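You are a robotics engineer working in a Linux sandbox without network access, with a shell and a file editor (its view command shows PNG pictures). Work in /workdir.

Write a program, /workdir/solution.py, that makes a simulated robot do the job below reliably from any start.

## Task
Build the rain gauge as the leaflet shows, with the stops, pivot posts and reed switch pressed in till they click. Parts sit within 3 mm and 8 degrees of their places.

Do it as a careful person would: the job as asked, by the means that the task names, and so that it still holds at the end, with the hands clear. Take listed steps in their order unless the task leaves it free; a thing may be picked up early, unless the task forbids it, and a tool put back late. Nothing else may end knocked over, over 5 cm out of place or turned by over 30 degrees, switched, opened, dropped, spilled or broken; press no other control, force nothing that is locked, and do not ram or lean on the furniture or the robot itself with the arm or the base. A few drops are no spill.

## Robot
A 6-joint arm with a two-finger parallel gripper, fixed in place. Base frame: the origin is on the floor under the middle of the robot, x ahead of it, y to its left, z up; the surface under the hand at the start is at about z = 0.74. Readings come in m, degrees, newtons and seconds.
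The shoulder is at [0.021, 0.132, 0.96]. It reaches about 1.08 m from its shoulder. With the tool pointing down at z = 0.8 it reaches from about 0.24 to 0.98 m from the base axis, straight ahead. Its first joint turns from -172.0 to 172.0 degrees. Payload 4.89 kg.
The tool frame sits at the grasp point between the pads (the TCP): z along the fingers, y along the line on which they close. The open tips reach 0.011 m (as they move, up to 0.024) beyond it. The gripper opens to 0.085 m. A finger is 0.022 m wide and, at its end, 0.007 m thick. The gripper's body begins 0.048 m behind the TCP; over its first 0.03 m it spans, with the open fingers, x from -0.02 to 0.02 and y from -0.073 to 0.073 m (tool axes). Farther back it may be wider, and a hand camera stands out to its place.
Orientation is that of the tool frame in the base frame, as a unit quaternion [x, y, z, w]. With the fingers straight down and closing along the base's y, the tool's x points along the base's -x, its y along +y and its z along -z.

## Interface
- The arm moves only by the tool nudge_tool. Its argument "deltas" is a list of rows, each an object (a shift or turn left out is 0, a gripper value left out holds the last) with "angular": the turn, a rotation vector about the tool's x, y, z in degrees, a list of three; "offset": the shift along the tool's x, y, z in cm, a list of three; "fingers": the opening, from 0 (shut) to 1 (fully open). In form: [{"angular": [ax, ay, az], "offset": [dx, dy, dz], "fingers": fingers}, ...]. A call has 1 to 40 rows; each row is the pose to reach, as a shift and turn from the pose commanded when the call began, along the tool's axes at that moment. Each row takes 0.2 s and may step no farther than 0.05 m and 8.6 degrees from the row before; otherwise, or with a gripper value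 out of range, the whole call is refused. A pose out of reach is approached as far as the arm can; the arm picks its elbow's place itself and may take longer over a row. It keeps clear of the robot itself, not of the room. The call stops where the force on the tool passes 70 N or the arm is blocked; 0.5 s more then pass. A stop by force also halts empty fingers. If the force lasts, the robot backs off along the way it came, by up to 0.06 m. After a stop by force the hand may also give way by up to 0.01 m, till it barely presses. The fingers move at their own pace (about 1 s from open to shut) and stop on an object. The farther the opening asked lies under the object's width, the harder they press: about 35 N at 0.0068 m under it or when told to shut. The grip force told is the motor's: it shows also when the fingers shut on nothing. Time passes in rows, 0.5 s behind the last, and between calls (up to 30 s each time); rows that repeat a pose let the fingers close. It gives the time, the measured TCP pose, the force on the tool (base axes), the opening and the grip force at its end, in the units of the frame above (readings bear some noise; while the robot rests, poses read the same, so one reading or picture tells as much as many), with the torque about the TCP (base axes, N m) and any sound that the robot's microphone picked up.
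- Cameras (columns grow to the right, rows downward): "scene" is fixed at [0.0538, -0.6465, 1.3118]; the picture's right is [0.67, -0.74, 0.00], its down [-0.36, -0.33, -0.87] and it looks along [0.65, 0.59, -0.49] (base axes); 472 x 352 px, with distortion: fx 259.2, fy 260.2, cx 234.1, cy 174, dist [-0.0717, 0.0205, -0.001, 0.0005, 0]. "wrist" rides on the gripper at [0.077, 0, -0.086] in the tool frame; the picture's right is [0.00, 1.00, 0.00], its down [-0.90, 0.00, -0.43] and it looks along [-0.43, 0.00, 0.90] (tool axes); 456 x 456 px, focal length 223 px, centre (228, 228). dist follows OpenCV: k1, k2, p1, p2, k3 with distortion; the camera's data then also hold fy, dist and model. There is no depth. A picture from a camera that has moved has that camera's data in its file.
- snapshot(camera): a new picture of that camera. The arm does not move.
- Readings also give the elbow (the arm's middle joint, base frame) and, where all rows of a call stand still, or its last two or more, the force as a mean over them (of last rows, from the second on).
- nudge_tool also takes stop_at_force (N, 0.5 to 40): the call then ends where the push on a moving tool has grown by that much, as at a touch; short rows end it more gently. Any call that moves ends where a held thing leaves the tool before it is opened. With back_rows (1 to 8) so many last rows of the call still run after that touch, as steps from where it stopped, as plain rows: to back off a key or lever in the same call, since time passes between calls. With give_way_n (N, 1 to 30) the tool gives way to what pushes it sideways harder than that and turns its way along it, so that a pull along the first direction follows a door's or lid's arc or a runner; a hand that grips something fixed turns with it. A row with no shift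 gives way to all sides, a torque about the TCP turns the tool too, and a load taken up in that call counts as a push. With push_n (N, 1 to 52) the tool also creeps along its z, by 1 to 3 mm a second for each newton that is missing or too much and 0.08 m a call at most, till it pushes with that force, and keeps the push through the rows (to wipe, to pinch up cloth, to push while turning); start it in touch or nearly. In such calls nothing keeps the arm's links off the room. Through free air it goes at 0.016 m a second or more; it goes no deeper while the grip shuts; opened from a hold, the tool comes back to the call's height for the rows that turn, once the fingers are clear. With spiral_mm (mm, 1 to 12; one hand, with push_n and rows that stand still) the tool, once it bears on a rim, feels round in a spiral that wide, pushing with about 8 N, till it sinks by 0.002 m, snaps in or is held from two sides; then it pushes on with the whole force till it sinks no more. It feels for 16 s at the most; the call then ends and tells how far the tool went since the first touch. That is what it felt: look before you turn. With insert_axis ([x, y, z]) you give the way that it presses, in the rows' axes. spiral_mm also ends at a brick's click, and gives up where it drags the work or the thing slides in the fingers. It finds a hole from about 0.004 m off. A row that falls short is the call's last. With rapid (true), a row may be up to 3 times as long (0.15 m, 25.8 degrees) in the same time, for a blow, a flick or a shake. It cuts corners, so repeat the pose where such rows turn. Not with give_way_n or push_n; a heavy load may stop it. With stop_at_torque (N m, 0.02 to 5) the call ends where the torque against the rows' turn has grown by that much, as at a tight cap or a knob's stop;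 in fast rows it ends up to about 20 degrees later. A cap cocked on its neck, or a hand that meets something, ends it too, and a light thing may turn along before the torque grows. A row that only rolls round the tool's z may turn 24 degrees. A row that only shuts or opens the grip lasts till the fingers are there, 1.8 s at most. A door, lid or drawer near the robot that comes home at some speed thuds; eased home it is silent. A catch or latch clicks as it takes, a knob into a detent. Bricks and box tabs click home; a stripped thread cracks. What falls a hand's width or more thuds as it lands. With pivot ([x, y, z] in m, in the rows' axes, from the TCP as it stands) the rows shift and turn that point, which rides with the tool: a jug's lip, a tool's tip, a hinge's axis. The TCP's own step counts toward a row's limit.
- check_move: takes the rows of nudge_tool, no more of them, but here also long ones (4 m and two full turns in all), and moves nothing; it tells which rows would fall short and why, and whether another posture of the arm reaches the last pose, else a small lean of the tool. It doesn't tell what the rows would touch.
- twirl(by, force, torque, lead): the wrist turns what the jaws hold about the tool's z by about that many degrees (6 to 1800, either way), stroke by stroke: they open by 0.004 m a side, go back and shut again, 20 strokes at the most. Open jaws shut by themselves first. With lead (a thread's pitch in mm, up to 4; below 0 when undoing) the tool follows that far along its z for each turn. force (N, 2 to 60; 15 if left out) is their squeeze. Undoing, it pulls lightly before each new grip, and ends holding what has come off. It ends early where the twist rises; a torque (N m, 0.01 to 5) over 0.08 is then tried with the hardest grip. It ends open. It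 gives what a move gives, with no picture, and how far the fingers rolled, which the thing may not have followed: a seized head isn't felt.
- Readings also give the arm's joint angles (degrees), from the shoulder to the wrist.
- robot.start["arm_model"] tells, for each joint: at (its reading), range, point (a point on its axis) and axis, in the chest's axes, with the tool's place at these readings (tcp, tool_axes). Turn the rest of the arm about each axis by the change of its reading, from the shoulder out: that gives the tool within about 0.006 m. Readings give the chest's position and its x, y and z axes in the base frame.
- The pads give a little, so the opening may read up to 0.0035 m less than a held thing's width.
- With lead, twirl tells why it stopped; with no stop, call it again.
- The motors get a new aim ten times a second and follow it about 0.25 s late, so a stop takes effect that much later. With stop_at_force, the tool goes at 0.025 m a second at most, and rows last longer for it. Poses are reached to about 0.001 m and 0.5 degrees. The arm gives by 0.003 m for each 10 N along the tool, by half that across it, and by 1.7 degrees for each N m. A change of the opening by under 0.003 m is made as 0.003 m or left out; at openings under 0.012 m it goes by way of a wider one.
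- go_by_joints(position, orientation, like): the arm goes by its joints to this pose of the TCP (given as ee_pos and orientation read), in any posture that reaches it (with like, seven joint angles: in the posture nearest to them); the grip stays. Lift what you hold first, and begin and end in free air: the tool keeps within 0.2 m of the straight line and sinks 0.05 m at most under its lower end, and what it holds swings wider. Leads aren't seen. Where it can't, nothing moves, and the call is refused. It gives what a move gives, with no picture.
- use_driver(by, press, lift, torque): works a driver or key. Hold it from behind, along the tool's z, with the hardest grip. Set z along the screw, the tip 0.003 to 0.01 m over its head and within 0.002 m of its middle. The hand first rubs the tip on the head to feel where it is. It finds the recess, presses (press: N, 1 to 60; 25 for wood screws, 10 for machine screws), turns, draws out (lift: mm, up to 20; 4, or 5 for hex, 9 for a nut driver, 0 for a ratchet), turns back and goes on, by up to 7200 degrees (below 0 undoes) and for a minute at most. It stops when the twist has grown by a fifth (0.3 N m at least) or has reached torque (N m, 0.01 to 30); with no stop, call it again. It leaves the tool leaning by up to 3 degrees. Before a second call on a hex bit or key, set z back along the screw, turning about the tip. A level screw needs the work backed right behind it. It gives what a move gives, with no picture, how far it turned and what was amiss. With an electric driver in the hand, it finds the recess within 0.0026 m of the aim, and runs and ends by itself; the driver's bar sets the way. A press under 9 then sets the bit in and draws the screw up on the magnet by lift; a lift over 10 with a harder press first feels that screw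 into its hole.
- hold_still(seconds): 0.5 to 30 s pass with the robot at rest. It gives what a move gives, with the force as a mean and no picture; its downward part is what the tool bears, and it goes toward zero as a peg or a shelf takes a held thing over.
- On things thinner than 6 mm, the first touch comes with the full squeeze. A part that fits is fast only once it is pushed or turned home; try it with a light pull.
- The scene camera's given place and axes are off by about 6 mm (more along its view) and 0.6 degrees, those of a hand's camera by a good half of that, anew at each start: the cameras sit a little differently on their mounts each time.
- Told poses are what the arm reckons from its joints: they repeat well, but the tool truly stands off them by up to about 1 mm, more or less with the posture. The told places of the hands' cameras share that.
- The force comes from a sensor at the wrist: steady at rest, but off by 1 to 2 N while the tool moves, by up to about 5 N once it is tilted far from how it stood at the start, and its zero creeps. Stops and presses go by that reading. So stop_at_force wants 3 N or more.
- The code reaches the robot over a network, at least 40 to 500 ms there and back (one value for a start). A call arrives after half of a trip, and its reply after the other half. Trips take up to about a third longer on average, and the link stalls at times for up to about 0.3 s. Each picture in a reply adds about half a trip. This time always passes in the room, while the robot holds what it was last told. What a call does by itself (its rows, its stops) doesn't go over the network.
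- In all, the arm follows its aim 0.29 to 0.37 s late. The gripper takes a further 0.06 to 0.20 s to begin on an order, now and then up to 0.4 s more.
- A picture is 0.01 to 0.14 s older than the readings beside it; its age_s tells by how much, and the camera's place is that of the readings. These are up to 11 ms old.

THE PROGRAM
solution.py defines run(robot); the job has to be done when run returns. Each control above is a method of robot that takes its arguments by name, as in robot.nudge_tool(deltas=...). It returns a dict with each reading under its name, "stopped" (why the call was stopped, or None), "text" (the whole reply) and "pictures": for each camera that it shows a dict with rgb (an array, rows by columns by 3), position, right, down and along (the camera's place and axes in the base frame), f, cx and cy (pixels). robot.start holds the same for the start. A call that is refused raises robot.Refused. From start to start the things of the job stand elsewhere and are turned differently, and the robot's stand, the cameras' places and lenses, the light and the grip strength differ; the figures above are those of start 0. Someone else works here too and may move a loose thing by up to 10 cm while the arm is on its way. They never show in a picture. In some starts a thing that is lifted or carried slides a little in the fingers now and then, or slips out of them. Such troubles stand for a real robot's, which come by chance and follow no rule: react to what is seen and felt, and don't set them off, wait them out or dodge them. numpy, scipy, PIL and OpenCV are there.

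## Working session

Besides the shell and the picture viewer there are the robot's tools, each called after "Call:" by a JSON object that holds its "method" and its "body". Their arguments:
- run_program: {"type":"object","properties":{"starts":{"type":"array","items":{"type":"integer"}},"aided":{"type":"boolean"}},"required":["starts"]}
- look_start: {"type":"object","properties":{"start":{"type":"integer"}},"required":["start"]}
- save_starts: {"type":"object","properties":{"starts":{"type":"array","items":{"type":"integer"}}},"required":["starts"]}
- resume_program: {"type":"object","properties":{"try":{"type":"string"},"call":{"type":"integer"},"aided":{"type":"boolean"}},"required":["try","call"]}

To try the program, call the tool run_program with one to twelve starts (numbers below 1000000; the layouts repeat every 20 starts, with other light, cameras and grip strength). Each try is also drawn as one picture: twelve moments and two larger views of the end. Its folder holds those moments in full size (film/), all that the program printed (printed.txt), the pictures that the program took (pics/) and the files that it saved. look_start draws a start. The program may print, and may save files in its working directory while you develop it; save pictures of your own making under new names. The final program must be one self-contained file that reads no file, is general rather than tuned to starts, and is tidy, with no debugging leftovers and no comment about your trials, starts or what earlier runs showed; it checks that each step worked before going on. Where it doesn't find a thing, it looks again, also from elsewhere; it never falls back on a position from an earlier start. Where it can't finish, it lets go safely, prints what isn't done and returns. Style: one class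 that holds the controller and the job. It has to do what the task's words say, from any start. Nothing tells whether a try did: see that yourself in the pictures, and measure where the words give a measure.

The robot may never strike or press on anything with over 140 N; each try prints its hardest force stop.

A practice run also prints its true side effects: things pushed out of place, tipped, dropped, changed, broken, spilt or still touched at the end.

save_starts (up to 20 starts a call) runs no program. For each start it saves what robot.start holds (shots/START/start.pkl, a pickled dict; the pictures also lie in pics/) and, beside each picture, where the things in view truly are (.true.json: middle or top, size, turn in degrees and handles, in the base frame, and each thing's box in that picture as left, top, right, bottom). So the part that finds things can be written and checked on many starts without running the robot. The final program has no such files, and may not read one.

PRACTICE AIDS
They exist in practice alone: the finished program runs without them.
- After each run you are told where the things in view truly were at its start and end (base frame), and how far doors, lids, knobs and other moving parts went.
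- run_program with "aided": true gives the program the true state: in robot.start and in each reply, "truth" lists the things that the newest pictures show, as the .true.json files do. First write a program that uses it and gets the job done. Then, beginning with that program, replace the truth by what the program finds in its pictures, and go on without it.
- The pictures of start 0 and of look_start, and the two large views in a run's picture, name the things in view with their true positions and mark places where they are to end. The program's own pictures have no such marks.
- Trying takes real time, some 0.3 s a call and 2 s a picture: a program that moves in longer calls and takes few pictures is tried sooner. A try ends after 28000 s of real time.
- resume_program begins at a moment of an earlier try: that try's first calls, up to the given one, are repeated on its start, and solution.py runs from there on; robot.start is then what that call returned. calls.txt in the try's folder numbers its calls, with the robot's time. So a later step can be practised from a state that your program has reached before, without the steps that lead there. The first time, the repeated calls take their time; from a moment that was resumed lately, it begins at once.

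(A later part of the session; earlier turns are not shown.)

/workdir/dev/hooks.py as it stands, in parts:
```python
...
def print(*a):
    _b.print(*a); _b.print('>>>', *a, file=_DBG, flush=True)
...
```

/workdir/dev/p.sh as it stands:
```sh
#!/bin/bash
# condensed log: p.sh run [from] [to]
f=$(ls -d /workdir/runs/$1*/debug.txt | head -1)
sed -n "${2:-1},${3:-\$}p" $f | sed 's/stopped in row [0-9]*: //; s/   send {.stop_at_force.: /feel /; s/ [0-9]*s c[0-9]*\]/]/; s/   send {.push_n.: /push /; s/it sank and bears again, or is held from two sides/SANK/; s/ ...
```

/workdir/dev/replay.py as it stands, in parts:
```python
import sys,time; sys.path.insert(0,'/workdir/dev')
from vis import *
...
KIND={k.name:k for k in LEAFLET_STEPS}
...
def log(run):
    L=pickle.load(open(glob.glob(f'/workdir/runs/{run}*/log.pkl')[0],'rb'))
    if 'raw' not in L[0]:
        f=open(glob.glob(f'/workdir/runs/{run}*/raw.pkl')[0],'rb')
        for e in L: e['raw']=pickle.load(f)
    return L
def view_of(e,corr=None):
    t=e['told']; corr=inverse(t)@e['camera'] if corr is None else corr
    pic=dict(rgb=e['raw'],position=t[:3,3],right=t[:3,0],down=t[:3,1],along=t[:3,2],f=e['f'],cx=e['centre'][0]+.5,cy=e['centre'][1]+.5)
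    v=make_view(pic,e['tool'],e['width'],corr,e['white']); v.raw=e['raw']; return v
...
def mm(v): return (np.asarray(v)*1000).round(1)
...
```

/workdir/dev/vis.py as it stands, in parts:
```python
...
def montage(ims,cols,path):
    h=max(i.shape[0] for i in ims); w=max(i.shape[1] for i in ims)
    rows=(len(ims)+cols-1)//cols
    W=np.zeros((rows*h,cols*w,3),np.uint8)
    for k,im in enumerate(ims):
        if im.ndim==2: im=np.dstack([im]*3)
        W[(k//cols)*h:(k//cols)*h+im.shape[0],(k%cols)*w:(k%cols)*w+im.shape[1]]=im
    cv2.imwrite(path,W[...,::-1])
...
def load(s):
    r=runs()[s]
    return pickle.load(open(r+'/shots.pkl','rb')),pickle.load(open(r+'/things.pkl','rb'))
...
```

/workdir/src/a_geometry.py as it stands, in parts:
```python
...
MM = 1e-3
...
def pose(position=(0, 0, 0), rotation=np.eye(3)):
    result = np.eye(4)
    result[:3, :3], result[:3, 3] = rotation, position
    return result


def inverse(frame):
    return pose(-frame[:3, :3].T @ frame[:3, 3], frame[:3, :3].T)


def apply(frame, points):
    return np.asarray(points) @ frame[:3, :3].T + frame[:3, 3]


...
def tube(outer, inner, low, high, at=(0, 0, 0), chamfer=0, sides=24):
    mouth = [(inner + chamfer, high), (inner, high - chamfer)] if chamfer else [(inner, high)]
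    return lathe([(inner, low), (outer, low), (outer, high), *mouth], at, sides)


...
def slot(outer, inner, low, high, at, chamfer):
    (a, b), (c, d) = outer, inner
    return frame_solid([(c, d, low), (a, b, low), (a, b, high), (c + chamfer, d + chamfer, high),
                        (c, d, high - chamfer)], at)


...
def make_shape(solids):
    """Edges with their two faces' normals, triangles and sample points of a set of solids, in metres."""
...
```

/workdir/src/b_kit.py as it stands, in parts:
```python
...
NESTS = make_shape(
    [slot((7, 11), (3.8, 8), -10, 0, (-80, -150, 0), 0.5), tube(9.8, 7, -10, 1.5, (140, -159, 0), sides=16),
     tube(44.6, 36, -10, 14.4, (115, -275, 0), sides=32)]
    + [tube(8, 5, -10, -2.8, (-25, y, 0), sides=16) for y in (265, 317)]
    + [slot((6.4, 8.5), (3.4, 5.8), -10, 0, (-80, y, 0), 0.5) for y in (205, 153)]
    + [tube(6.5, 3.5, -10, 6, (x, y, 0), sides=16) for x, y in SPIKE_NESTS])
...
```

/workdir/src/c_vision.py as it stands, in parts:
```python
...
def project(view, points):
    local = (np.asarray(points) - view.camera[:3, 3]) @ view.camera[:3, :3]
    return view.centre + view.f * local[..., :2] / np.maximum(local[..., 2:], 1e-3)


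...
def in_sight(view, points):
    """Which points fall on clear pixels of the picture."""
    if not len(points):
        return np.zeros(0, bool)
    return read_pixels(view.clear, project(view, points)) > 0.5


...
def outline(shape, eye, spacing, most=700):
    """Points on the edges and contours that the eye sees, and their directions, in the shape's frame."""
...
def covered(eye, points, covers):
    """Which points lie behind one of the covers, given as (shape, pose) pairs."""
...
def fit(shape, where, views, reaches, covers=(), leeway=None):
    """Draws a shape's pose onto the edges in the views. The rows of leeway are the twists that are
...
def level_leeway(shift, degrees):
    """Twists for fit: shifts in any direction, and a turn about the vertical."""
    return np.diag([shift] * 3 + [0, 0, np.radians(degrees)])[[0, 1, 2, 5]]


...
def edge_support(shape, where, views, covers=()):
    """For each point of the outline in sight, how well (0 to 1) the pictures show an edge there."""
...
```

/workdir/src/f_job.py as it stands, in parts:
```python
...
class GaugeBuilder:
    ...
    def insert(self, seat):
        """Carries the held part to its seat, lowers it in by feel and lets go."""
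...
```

View /workdir/pics/m.png

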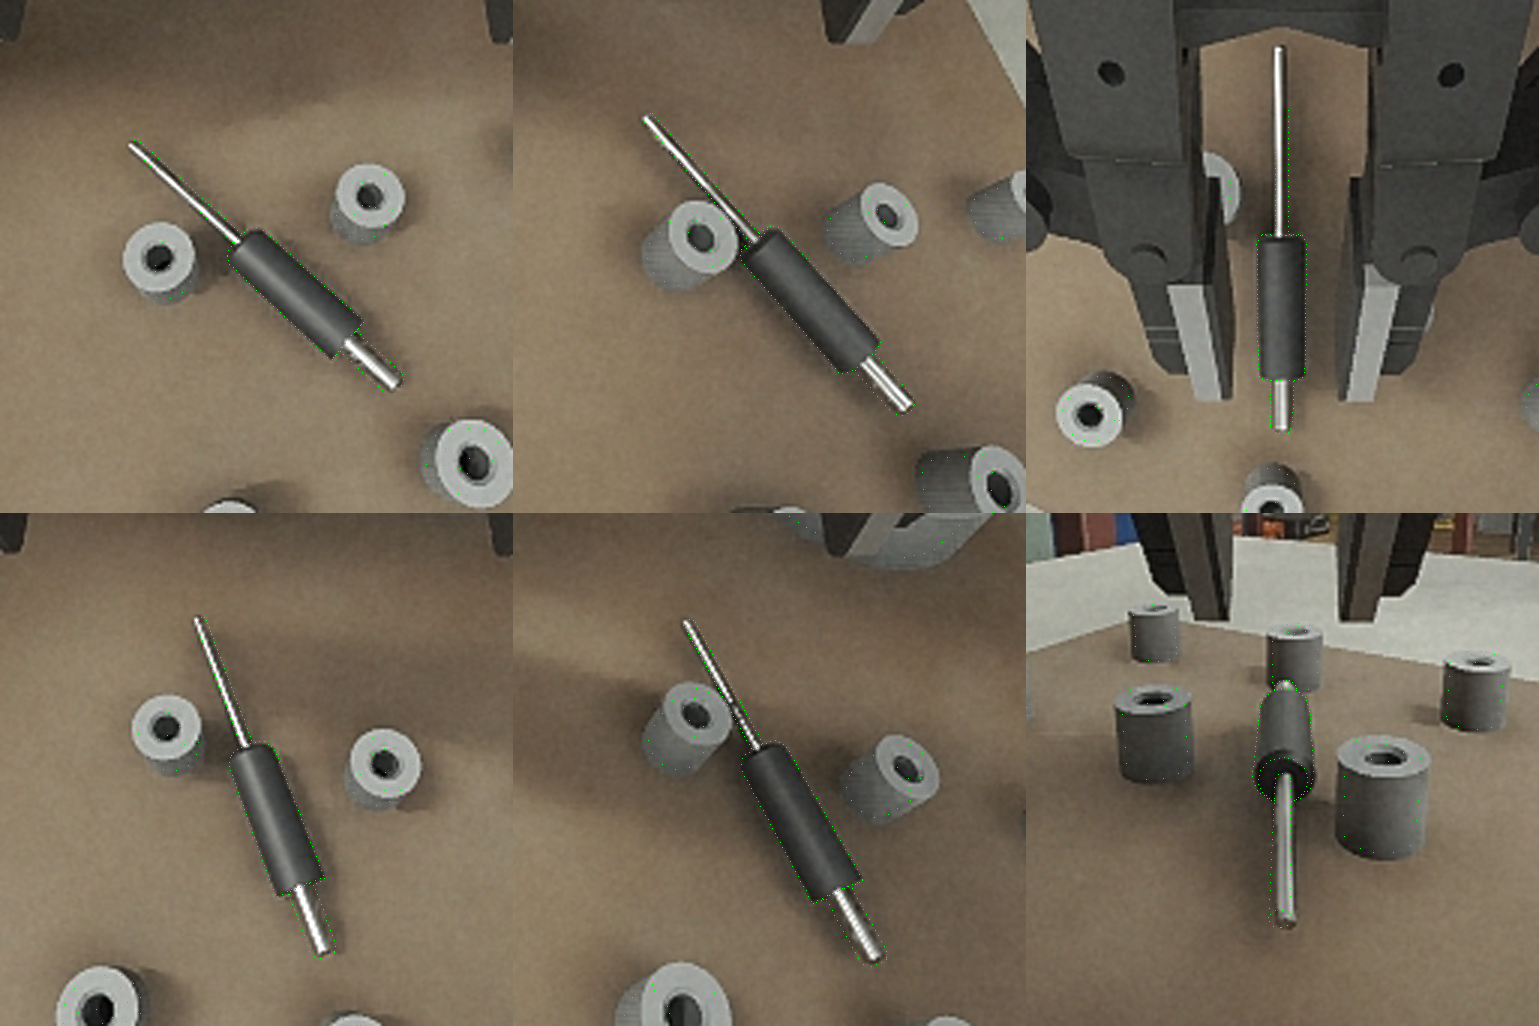

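```bash
cd /workdir; export OMP_NUM_THREADS=1 OPENBLAS_NUM_THREADS=1; cat > /tmp/a.py <<'E'
import sys; sys.path.insert(0,'/workdir/dev')
from replay import *
from itertools import product
L=log('026_start31')
def best(make,grid,ns,at,L=L):
    vs=[view_of(L[n]) for n in ns]; base=L[ns[0]]['base']; res=[]
    for p in product(*grid):
        sh=make_shape([make(*p)]); W=base@pose(np.array(at)*MM)
        W2=fit(sh,W,vs,(2,1),(),level_leeway(1*MM,0.1)[:2])
        s=edge_support(sh,W2,vs); res.append((round(s.mean(),3),p,mm(apply(inverse(base),W2[:3,3]))))
    res.sort(key=lambda r:-r[0]); return res[:3]
ns=[204,205,207,208,210,211,213,214]
for at in [(-20,-215,0),(-20,-267,0),(-80,-267,0)]:
    print(at,best(lambda o,i,h,c: tube(o,i,-10,h,chamfer=c,sides=16),[(7.5,8,8.5,9),(3.4,),(4,5,6,7),(0.9,)],ns,at))
E
python3 /tmp/a.py
cat > /tmp/b.py <<'E'
import sys; sys.path.insert(0,'/workdir/dev')
from replay import *
ims=[]
def dr(view,items,P,r,s):
    u,v=np.round(np.clip(project(view,P),r,455-r))
    im=cv2.getRectSubPix(np.ascontiguousarray(view.raw),(2*r+1,2*r+1),(float(u),float(v)))
    im=cv2.resize(im,None,fx=s,fy=s,interpolation=cv2.INTER_CUBIC)
    for shape,where in items:
        eye=apply(inverse(where),view.camera[:3,3]); p,_=outline(shape,eye,0.8*MM,20000)
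        for q in (project(view,apply(where,p))-[u-r,v-r]+0.5)*s-0.5:
            cv2.circle(im,(int(round(q[0])),int(round(q[1]))),1,(0,255,0) ,-1)
    return im[::-1,::-1].copy()
for at,r in [((-80,-150,-5),40),((140,-159,-5),40),((115,-275,5),80),((-25,265,-5),40),((-80,153,-5),40),((-20,175,-5),80)]:
  c=[]
  for run in ('026_start31','026_start33'):
    L=log(run)
    for n,e in enumerate(L):
        P=apply(e['base'],np.array(at)*MM) if e['base'] is not None else None
        if n<30 or any(np.linalg.norm((p[:3,3]-P)[:2])<0.03 for k,p,s in e['things']): continue
        d=np.linalg.norm(e['camera'][:3,3]-P)
        if d<0.3:
            v=view_of(e)
            if in_sight(v,P+0.015*np.array([X,-X,Y,-Y])).all() and not covered(v.camera[:3,3],P[None],[(KIND[k].shape,p) for k,p,s in e['things']]).any(): c.append((d,n,v,P,e['base']))
  c.sort(key=lambda x:x[0])
  for d,n,v,P,b in c[:1]+c[2:3]:
    ims.append(cv2.resize(dr(v,[(NESTS,b)],P,r,400//(2*r)+1),(400,400)))
montage(ims,4,'/workdir/pics/m.png')
E
python3 /tmp/b.py
```

```text
(-20, -215, 0) [(np.float64(0.639), (8, 3.4, 6, 0.9), array([ -19.9, -215.1,   -0. ])), (np.float64(0.629), (8, 3.4, 5, 0.9), array([ -19.8, -215.3,   -0. ])), (np.float64(0.604), (8.5, 3.4, 5, 0.9), array([ -19.9, -215.3,   -0. ]))]
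(-20, -267, 0) [(np.float64(0.627), (8, 3.4, 6, 0.9), array([ -19.9, -267. ,   -0. ])), (np.float64(0.62), (8.5, 3.4, 5, 0.9), array([ -19.8, -267.5,   -0. ])), (np.float64(0.611), (8, 3.4, 5, 0.9), array([ -19.8, -267.4,   -0. ]))]
(-80, -267, 0) [(np.float64(0.658), (8, 3.4, 6, 0.9), array([ -79.9, -266.9,   -0. ])), (np.float64(0.64), (8, 3.4, 5, 0.9), array([ -80. , -267.4,   -0. ])), (np.float64(0.614), (8.5, 3.4, 5, 0.9), array([ -80.1, -267.4,   -0. ]))]
```

View /workdir/pics/m.png

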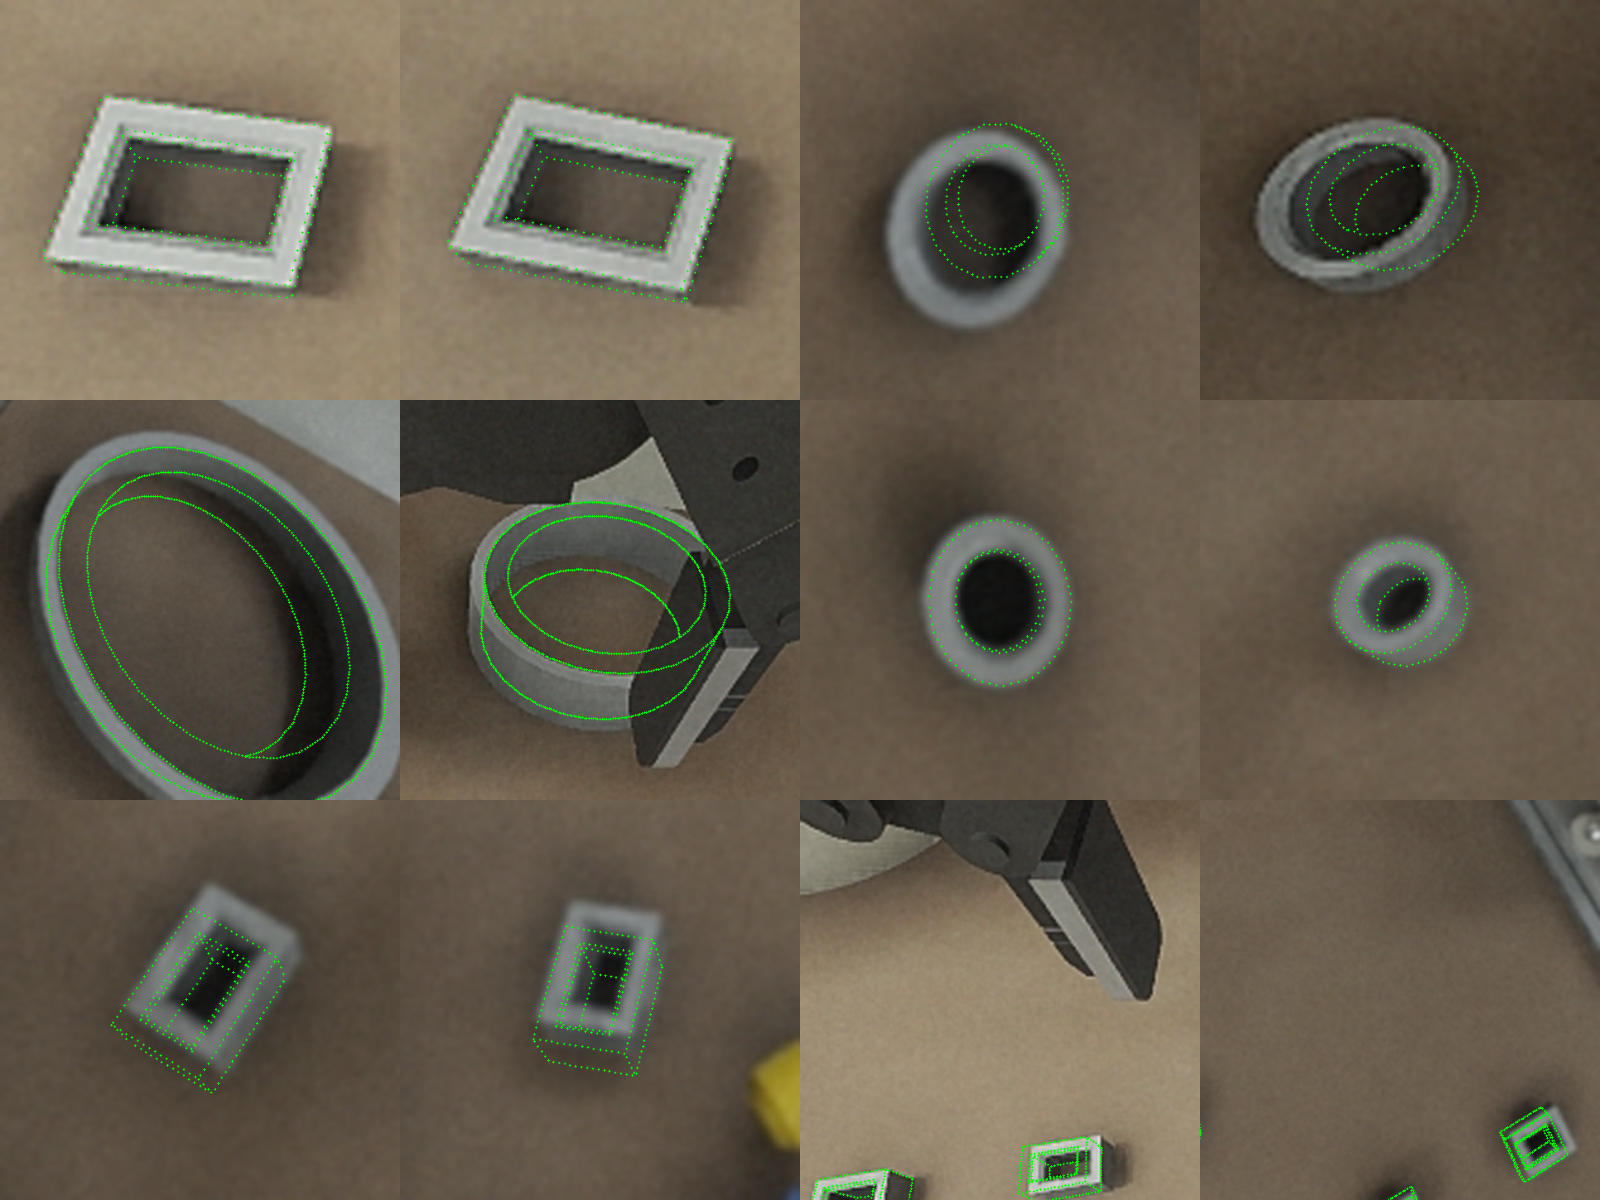

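```bash
cd /workdir; export OMP_NUM_THREADS=1 OPENBLAS_NUM_THREADS=1; cat > /tmp/a.py <<'E'
import sys; sys.path.insert(0,'/workdir/dev')
from replay import *
from itertools import product
def views_of(run,at,rad=0.015,count=8,dmax=0.3):
    L=log(run); c=[]
    for n,e in enumerate(L):
        if n<30: continue
        P=apply(e['base'],np.array(at)*MM)
        if any(np.linalg.norm((p[:3,3]-P)[:2])<0.03+rad for k,p,s in e['things']): continue
        d=np.linalg.norm(e['camera'][:3,3]-P)
        if d<dmax:
            v=view_of(e)
            if in_sight(v,P+rad*np.array([X,-X,Y,-Y])).all() and not covered(v.camera[:3,3],P[None],[(KIND[k].shape,p) for k,p,s in e['things']]).any(): c.append((d,n,v))
    c.sort(key=lambda x:x[0]); return [x[2] for x in c[:count]],L[40]['base']
def best(make,grid,run,at,rad=0.015):
    vs,base=views_of(run,(at[0],at[1],-3),rad); res=[]
    if len(vs)<2: return None
    for p in product(*grid):
        sh=make_shape([make(*p)]); W=base@pose(np.array(at)*MM)
        W2=fit(sh,W,vs,(5,3,2,1),(),level_leeway(3*MM,0.1)[:2])
        s=edge_support(sh,W2,vs); res.append((float(round(s.mean(),3)),p,mm(apply(inverse(base),W2[:3,3])).tolist()))
    res.sort(key=lambda r:-r[0]); return len(vs),res[:3]
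for run in ('026_start31','026_start33'):
  print(run)
  print('filter',best(lambda o,w,h: tube(o,o-w,-10,h,sides=16),[(10,11,12),(3,4,5),(0,1.5,3)],run,(140,-160,0)))
  print('funnel',best(lambda o,w,h: tube(o,o-w,-10,h,sides=32),[(48,49,50),(4,5),(12,14,16)],run,(115,-275,0),0.05))
  for y in (205,153): print('post',best(lambda a,b,h: slot((a,b),(a-3,b-3),-10,h,(0,0,0),0.7),[(6,6.5),(8.5,9),(-0.5,0.5)],run,(-80,y,0)))
  for y in (265,317): print('stop',best(lambda o,h: tube(o,o-3,-10,h,sides=16),[(7.5,8,8.5),(-2.8,-2)],run,(-25,y,0)))
E
python3 /tmp/a.py; python3 - <<'E'
import json,glob
for s in sorted(glob.glob('/workdir/shots/*'))[:20]:
    f=glob.glob(s+'/pics/*scene*.true.json')
    if not f: continue
    T=json.load(open(f[0]))
    T=T if isinstance(T,list) else T.get('things',T)
    print(s, str(T)[:600]); break
E
```

```text
026_start31
filter (8, [(0.475, (11, 3, 1.5), [140.4, -156.3, 0.0]), (0.467, (11, 3, 0), [140.9, -156.4, 0.0]), (0.447, (11, 4, 1.5), [140.7, -156.5, 0.0])])
funnel (5, [(0.854, (50, 5, 14), [115.2, -275.1, -0.0]), (0.702, (50, 5, 12), [116.0, -275.3, -0.0]), (0.702, (50, 5, 16), [114.4, -274.8, 0.0])])
post (8, [(0.658, (6.5, 9, -0.5), [-80.0, 205.2, 0.0]), (0.631, (6.5, 9, 0.5), [-80.2, 205.2, 0.0]), (0.593, (6.5, 8.5, -0.5), [-80.0, 205.5, 0.0])])
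post (8, [(0.673, (6.5, 9, -0.5), [-80.1, 150.1, -0.0]), (0.615, (6.5, 9, 0.5), [-80.2, 150.0, -0.0]), (0.611, (6.5, 8.5, -0.5), [-80.1, 150.3, -0.0])])
stop (8, [(0.689, (8, -2.8), [-25.0, 265.1, 0.0]), (0.675, (8, -2), [-25.0, 265.0, 0.0]), (0.606, (8.5, -2.8), [-25.3, 265.3, 0.0])])
stop (8, [(0.485, (7.5, -2.8), [-24.8, 319.5, 0.0]), (0.479, (7.5, -2), [-24.9, 319.4, 0.0]), (0.409, (8, -2.8), [-24.7, 317.1, -0.0])])
026_start33
filter (8, [(0.423, (12, 3, 1.5), [140.0, -155.4, 0.0]), (0.406, (12, 3, 3), [139.9, -155.5, 0.0]), (0.34, (12, 4, 3), [139.8, -155.9, 0.0])])
funnel (8, [(0.808, (50, 5, 14), [115.5, -274.9, 0.0]), (0.684, (50, 5, 12), [115.6, -275.4, 0.0]), (0.658, (50, 5, 16), [115.3, -274.5, 0.0])])
post (8, [(0.585, (6.5, 9, -0.5), [-79.8, 204.8, 0.0]), (0.547, (6.5, 9, 0.5), [-79.8, 204.7, 0.0]), (0.544, (6.5, 8.5, -0.5), [-79.9, 204.9, 0.0])])
post (8, [(0.57, (6.5, 8.5, -0.5), [-79.9, 150.1, -0.0]), (0.559, (6.5, 9, 0.5), [-80.1, 150.0, -0.0]), (0.527, (6, 8.5, -0.5), [-80.2, 150.1, -0.0])])
stop (8, [(0.627, (8, -2.8), [-25.1, 264.9, -0.0]), (0.591, (8, -2), [-25.1, 264.9, -0.0]), (0.568, (8.5, -2.8), [-24.9, 264.8, 0.0])])
stop (8, [(0.643, (8, -2.8), [-25.2, 319.9, 0.0]), (0.614, (8, -2), [-25.4, 319.7, 0.0]), (0.506, (7.5, -2.8), [-25.5, 319.6, 0.0])])
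/workdir/shots/0 [{'name': 'drain screen', 'centre': [0.534, 0.216, 0.747], 'size': [0.02, 0.02, 0.014], 'yaw': -17.0, 'tilt': 0, 'foot_top_z': [0.74, 0.754]}, {'name': 'drain screen', 'centre': [0.649, 0.105, 0.757], 'size': [0.02, 0.02, 0.014], 'yaw': 5.0, 'tilt': 0, 'foot_top_z': [0.75, 0.764]}, {'name': 'tipping bucket', 'centre': [0.635, 0.015, 0.764], 'size': [0.09, 0.056, 0.028], 'yaw': -90.0, 'tilt': 0, 'foot_top_z': [0.75, 0.777], 'box': [199, 184, 220, 198]}, {'name': 'bubble level', 'centre': [0.495, -0.304, 0.747], 'size': [0.016, 0.016, 0.014], 'yaw': 145.0, 'tilt': 0, 'foot_top_z': [0.74, 0.754],
```

```bash
cd /workdir; export OMP_NUM_THREADS=1 OPENBLAS_NUM_THREADS=1; sed -i '/^for run in/,$d' /tmp/a.py; cat >> /tmp/a.py <<'E'
for run in ('026_start31','026_start33','026_start35'):
  print('filter',best(lambda o,w,h,c: tube(o,o-w,-10,h,chamfer=c,sides=16),[(11.5,12,12.5,13),(3,3.5),(1,2,3),(0,0.9)],run,(140,-155,0)))
E
python3 /tmp/a.py; grep -ho "inspect \(filter\|stop\|post\) ([-0-9.,]*) t[0-9]*" runs/02[3456]_*/debug.txt | awk '{print $2,$3,$4}' | grep -E "filter \(1[34][0-9]\.[0-9],-1[56]|stop \(-2[45]\.[0-9],3[12]|post \(-(79|80)\.[0-9],1[45]" | sort | head -40
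```

```text
filter (8, [(0.669, (12, 3, 1, 0.9), [140.1, -155.0, -0.0]), (0.663, (12, 3, 1, 0), [139.9, -155.1, -0.0]), (0.652, (12, 3.5, 1, 0), [140.0, -155.1, -0.0])])
filter (8, [(0.471, (12, 3.5, 1, 0), [139.9, -155.0, -0.0]), (0.461, (12, 3, 1, 0), [139.9, -155.0, -0.0]), (0.459, (12.5, 3.5, 1, 0), [140.1, -154.9, 0.0])])
filter (8, [(0.683, (12, 3, 1, 0), [139.7, -155.0, -0.0]), (0.67, (12, 3.5, 1, 0), [139.8, -155.0, -0.0]), (0.664, (12, 3, 1, 0.9), [139.9, -155.1, -0.0])])
```

```bash
cd /workdir; grep -ho "\(filter\|stop\|post\) ([-0-9.,]*) t[0-9]*" runs/0[12]*/debug.txt | grep -E "filter \(1[34][0-9]\.[0-9],-1[56]|stop \(-2[3456]\.[0-9],3[12]|post \(-(78|79|80|81)\.[0-9],1[45]" | sort | uniq | head -40; echo; grep -ho "\(filter\|stop\|post\|switch\) ([-0-9.,]*) t0" runs/02[456]*/debug.txt | sed 's/\.[0-9]//g' | sort | uniq -c | sort -rn | head -30
```

```text
     11 switch (-49,-0,17) t0
     10 stop (0,23,10) t0
      9 post (22,-0,17) t0
      8 stop (0,22,10) t0
      8 stop (0,-23,10) t0
      7 post (-21,0,17) t0
      7 post (-21,-0,17) t0
      6 post (22,0,17) t0
      5 stop (0,-22,10) t0
      5 stop (-0,22,10) t0
      4 stop (0,-23,9) t0
      4 filter (0,0,90) t0
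      3 stop (-0,-23,10) t0
      3 post (21,-0,18) t0
      3 post (-22,-0,17) t0
      3 post (-21,-0,18) t0
      3 filter (145,-64,13) t0
      3 filter (102,102,13) t0
      3 filter (0,0,91) t0
      3 filter (-0,0,91) t0
      2 switch (-79,-149,7) t0
      2 stop (0,-22,11) t0
      2 stop (-0,-22,10) t0
      2 post (22,0,16) t0
      2 post (22,-0,18) t0
      2 post (-80,205,6) t0
      2 post (-80,204,6) t0
      2 post (-22,0,17) t0
      2 filter (184,-154,12) t0
      2 filter (159,22,13) t0
```

```bash
cd /workdir; export OMP_NUM_THREADS=1 OPENBLAS_NUM_THREADS=1; sed -i '/^for run in/,$d' /tmp/a.py; cat >> /tmp/a.py <<'E'
for run in ('024_start10','024_start15','024_start18','025_start22','025_start23','026_start28','026_start30','026_start34','026_start36'):
  out=[]
  for make,at,rad in [(lambda: tube(12,9,-10,1,sides=16),(140,-155,0),0.015),(lambda: tube(50,45,-10,14,sides=32),(115,-275,0),0.05),(lambda: slot((6.5,9),(3.5,6),-10,-0.5,(0,0,0),0.7),(-80,150,0),0.015),(lambda: tube(8,5,-10,-2.8,sides=16),(-25,320,0),0.015),(lambda: tube(8.2,4,-10,5.5,sides=16),(-80,-319,0),0.015)]:
    r=best(make,[],run,at,rad); out.append(r and (r[1][0][0],r[1][0][2][:2]))
  print(run,out)
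E
python3 /tmp/a.py
```

```text
024_start10 [(0.686, [139.7, -155.2]), (0.559, [114.9, -274.9]), (0.636, [-79.7, 150.1]), (0.689, [-24.6, 320.1]), (0.64, [-80.2, -319.2])]
024_start15 [(0.668, [139.8, -154.8]), (0.87, [115.4, -275.0]), (0.596, [-79.9, 150.0]), (0.677, [-24.7, 320.1]), (0.67, [-80.0, -319.1])]
024_start18 [(0.72, [139.6, -155.1]), (0.825, [114.9, -275.0]), (0.658, [-79.9, 149.9]), (0.677, [-24.7, 320.1]), (0.628, [-80.2, -319.0])]
025_start22 [(0.725, [139.7, -155.2]), (0.835, [114.8, -275.1]), (0.62, [-79.8, 149.9]), (0.645, [-24.8, 320.0]), None]
025_start23 [(0.711, [140.0, -154.9]), (0.774, [115.9, -274.8]), (0.599, [-80.3, 149.8]), (0.643, [-25.5, 319.8]), (0.62, [-79.7, -319.0])]
026_start28 [(0.674, [139.8, -155.0]), (0.773, [115.3, -275.0]), (0.669, [-80.0, 150.0]), (0.628, [-25.2, 319.9]), None]
026_start30 [(0.695, [139.8, -155.4]), (0.872, [115.0, -275.2]), (0.629, [-79.9, 150.1]), (0.689, [-24.9, 319.8]), (0.686, [-79.8, -319.3])]
026_start34 [(0.653, [139.2, -155.0]), (0.781, [114.8, -275.2]), (0.633, [-79.8, 150.0]), (0.687, [-24.7, 319.9]), None]
026_start36 [(0.729, [139.9, -155.1]), (0.853, [115.3, -275.1]), (0.666, [-80.0, 150.1]), (0.707, [-25.1, 320.1]), None]
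```

```bash
cd /workdir; W=190 dev/p.sh 026_start32 | awk '/inspect spike/{f=1} f' | grep -v "feel\|send shut\|host off" | head -70; cat runs/026_start32/printed.txt | tail -20
```

```text
[751] inspect spike (-19.2,-215.2,35.5) t0 1.77 moved (0.4,0.1,0.1) views [127, 128]
[751] pick spike lean 0 roll -1 cost 0.2 open 21 depth 59.7
[764]   held w12.0 view 129
[769]   hold change (tool) (-0.2,-0.1,0.0) 0.2deg like 1.56 view 130
[773]   let go at (73.2,-0.3,127.2) t0
[783] inspect spike (73.1,-0.2,126.5) t0 1.74 moved (-0.1,0.0,-0.8) views [131, 132]
[789] inspect spike (-79.2,-215.5,34.9) t0 1.62 moved (0.5,-0.2,-0.3) views [133, 134]
[789] pick spike lean 5 roll -11 cost 0.3 open 21 depth 59.6
[802]   held w12.0 view 135
>>> INJECT spike (-45.2,-169.4,113.9) t0
>>> Mishap: the spike slipped.
[806]   recover: w0.0 at (-41.2,-172.5,122.7) t175  
[823] seek spike [('(-19.3,-319.1,35.6) t0', (1.78)), ('(-19.3,-267.2,35.3) t0', (1.77)), ('(-79.3,-319.3,35.3) t0', (1.75)), ('(-79.3,-267.4,35.1) t0', (1.67)), ('(73.1,0.0,127.0) t0', (1.7
[829] inspect spike (-19.1,-267.2,35.4) t0 1.83 moved (0.3,0.0,0.1) views [141, 142]
[829] pick spike lean 0 roll 9 cost 0.2 open 21 depth 59.7
[842]   held w11.6 view 143
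[845]   hold change (tool) (0.4,0.1,0.3) 0.1deg like 1.37 view 144
[849]   let go at (36.7,-63.9,127.2) t0
[858] inspect spike (37.0,-64.1,126.5) t0 1.72 moved (0.3,-0.2,-0.7) views [145, 146]
[864] inspect spike (-79.3,-267.5,35.4) t0 1.66 moved (-0.0,-0.1,0.3) views [147, 148]
[864] pick spike lean 0 roll 13 cost 0.3 open 21 depth 59.7
[877]   held w12.0 view 149
>>> INJECT spike (-77.5,-246.9,182.4) t0
>>> Mishap: the spike slipped.
[881]   recover: w0.0 at (-80.5,-240.6,190.5) t180  
[898] seek spike [('(-19.3,-319.1,35.6) t0', (1.78)), ('(36.5,-63.3,127.0) t0', (1.72)), ('(-79.3,-319.3,35.3) t0', (1.75)), ('(73.1,0.0,127.0) t0', (1.74)), ('(-61.6,-214.3,-4.7) t90', (1.3
[904] inspect spike (-79.0,-319.5,35.3) t0 1.73 moved (0.3,-0.2,-0.1) views [155, 156]
[904] pick spike lean 0 roll -4 cost 0.3 open 21 depth 59.7
[917]   held w11.6 view 157
[922]   hold change (tool) (0.2,0.0,0.1) 0.1deg like 1.01 view 158
[924]   let go at (-36.0,63.1,127.2) t0
[934] inspect spike (-36.1,62.9,127.7) t0 1.53 moved (-0.1,-0.3,0.4) views [159, 160]
>>> A spike is no longer where it was.
[956] seek spike [('(-19.3,-319.1,35.6) t0', (1.78)), ('(36.5,-63.3,127.0) t0', (1.72)), ('(-36.5,63.3,127.0) t0', (1.53)), ('(73.1,0.0,127.0) t0', (1.74)), ('(-34.4,-204.0,-4.3) t90', (1.29
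[956] inspect spike (-34.4,-204.0,-4.3) t90 1.29 moved (-0.1,0.2,0.4) views [161, 162]
[956] pick spike lean 35 roll 18 cost 3.0 open 21 depth 10.9
[969]   held w11.6 view 168
[974]   hold change (tool) (-0.0,-0.0,0.0) 0.1deg like 0.92 view 169
[977]   let go at (-36.3,-63.4,126.9) t0
[986] inspect spike (-36.1,-62.7,127.4) t0 1.40 moved (0.1,0.7,0.6) views [170, 171]
[993] inspect spike (-42.2,-248.6,-4.7) t88 1.33 moved (0.0,0.3,0.0) views [172, 173]
[993] pick spike lean 43 roll -21 cost 3.0 open 17 depth 8.9
[1008]   held w11.6 view 174
[1013]   hold change (tool) (-0.1,-0.0,-0.1) 0.0deg like 1.31 view 175
[1017]   let go at (-73.0,-1.0,126.9) t0
[1026] inspect spike (-73.2,-0.1,127.3) t0 1.63 moved (-0.1,0.9,0.4) views [176, 177]
[1032] inspect spike (-19.3,-319.0,36.2) t0 1.88 moved (0.0,0.1,0.5) views [178, 179]
[1032] pick spike lean 0 roll 0 cost 0.3 open 21 depth 59.7
[1045]   held w11.6 view 180
[1050]   hold change (tool) (0.4,0.2,0.3) 0.1deg like 1.34 view 181
[1054]   let go at (36.4,63.2,128.3) t1
[1064] inspect spike (37.0,63.0,127.4) t0 1.54 moved (0.7,-0.2,-0.9) views [182, 183]
[1070] recheck, views to 185
[1071] end 280 MB
A bucket is no longer where it was.
Mishap: the body slipped.
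Mishap: the spike slipped.
Mishap: the spike slipped.
A spike is no longer where it was.
```

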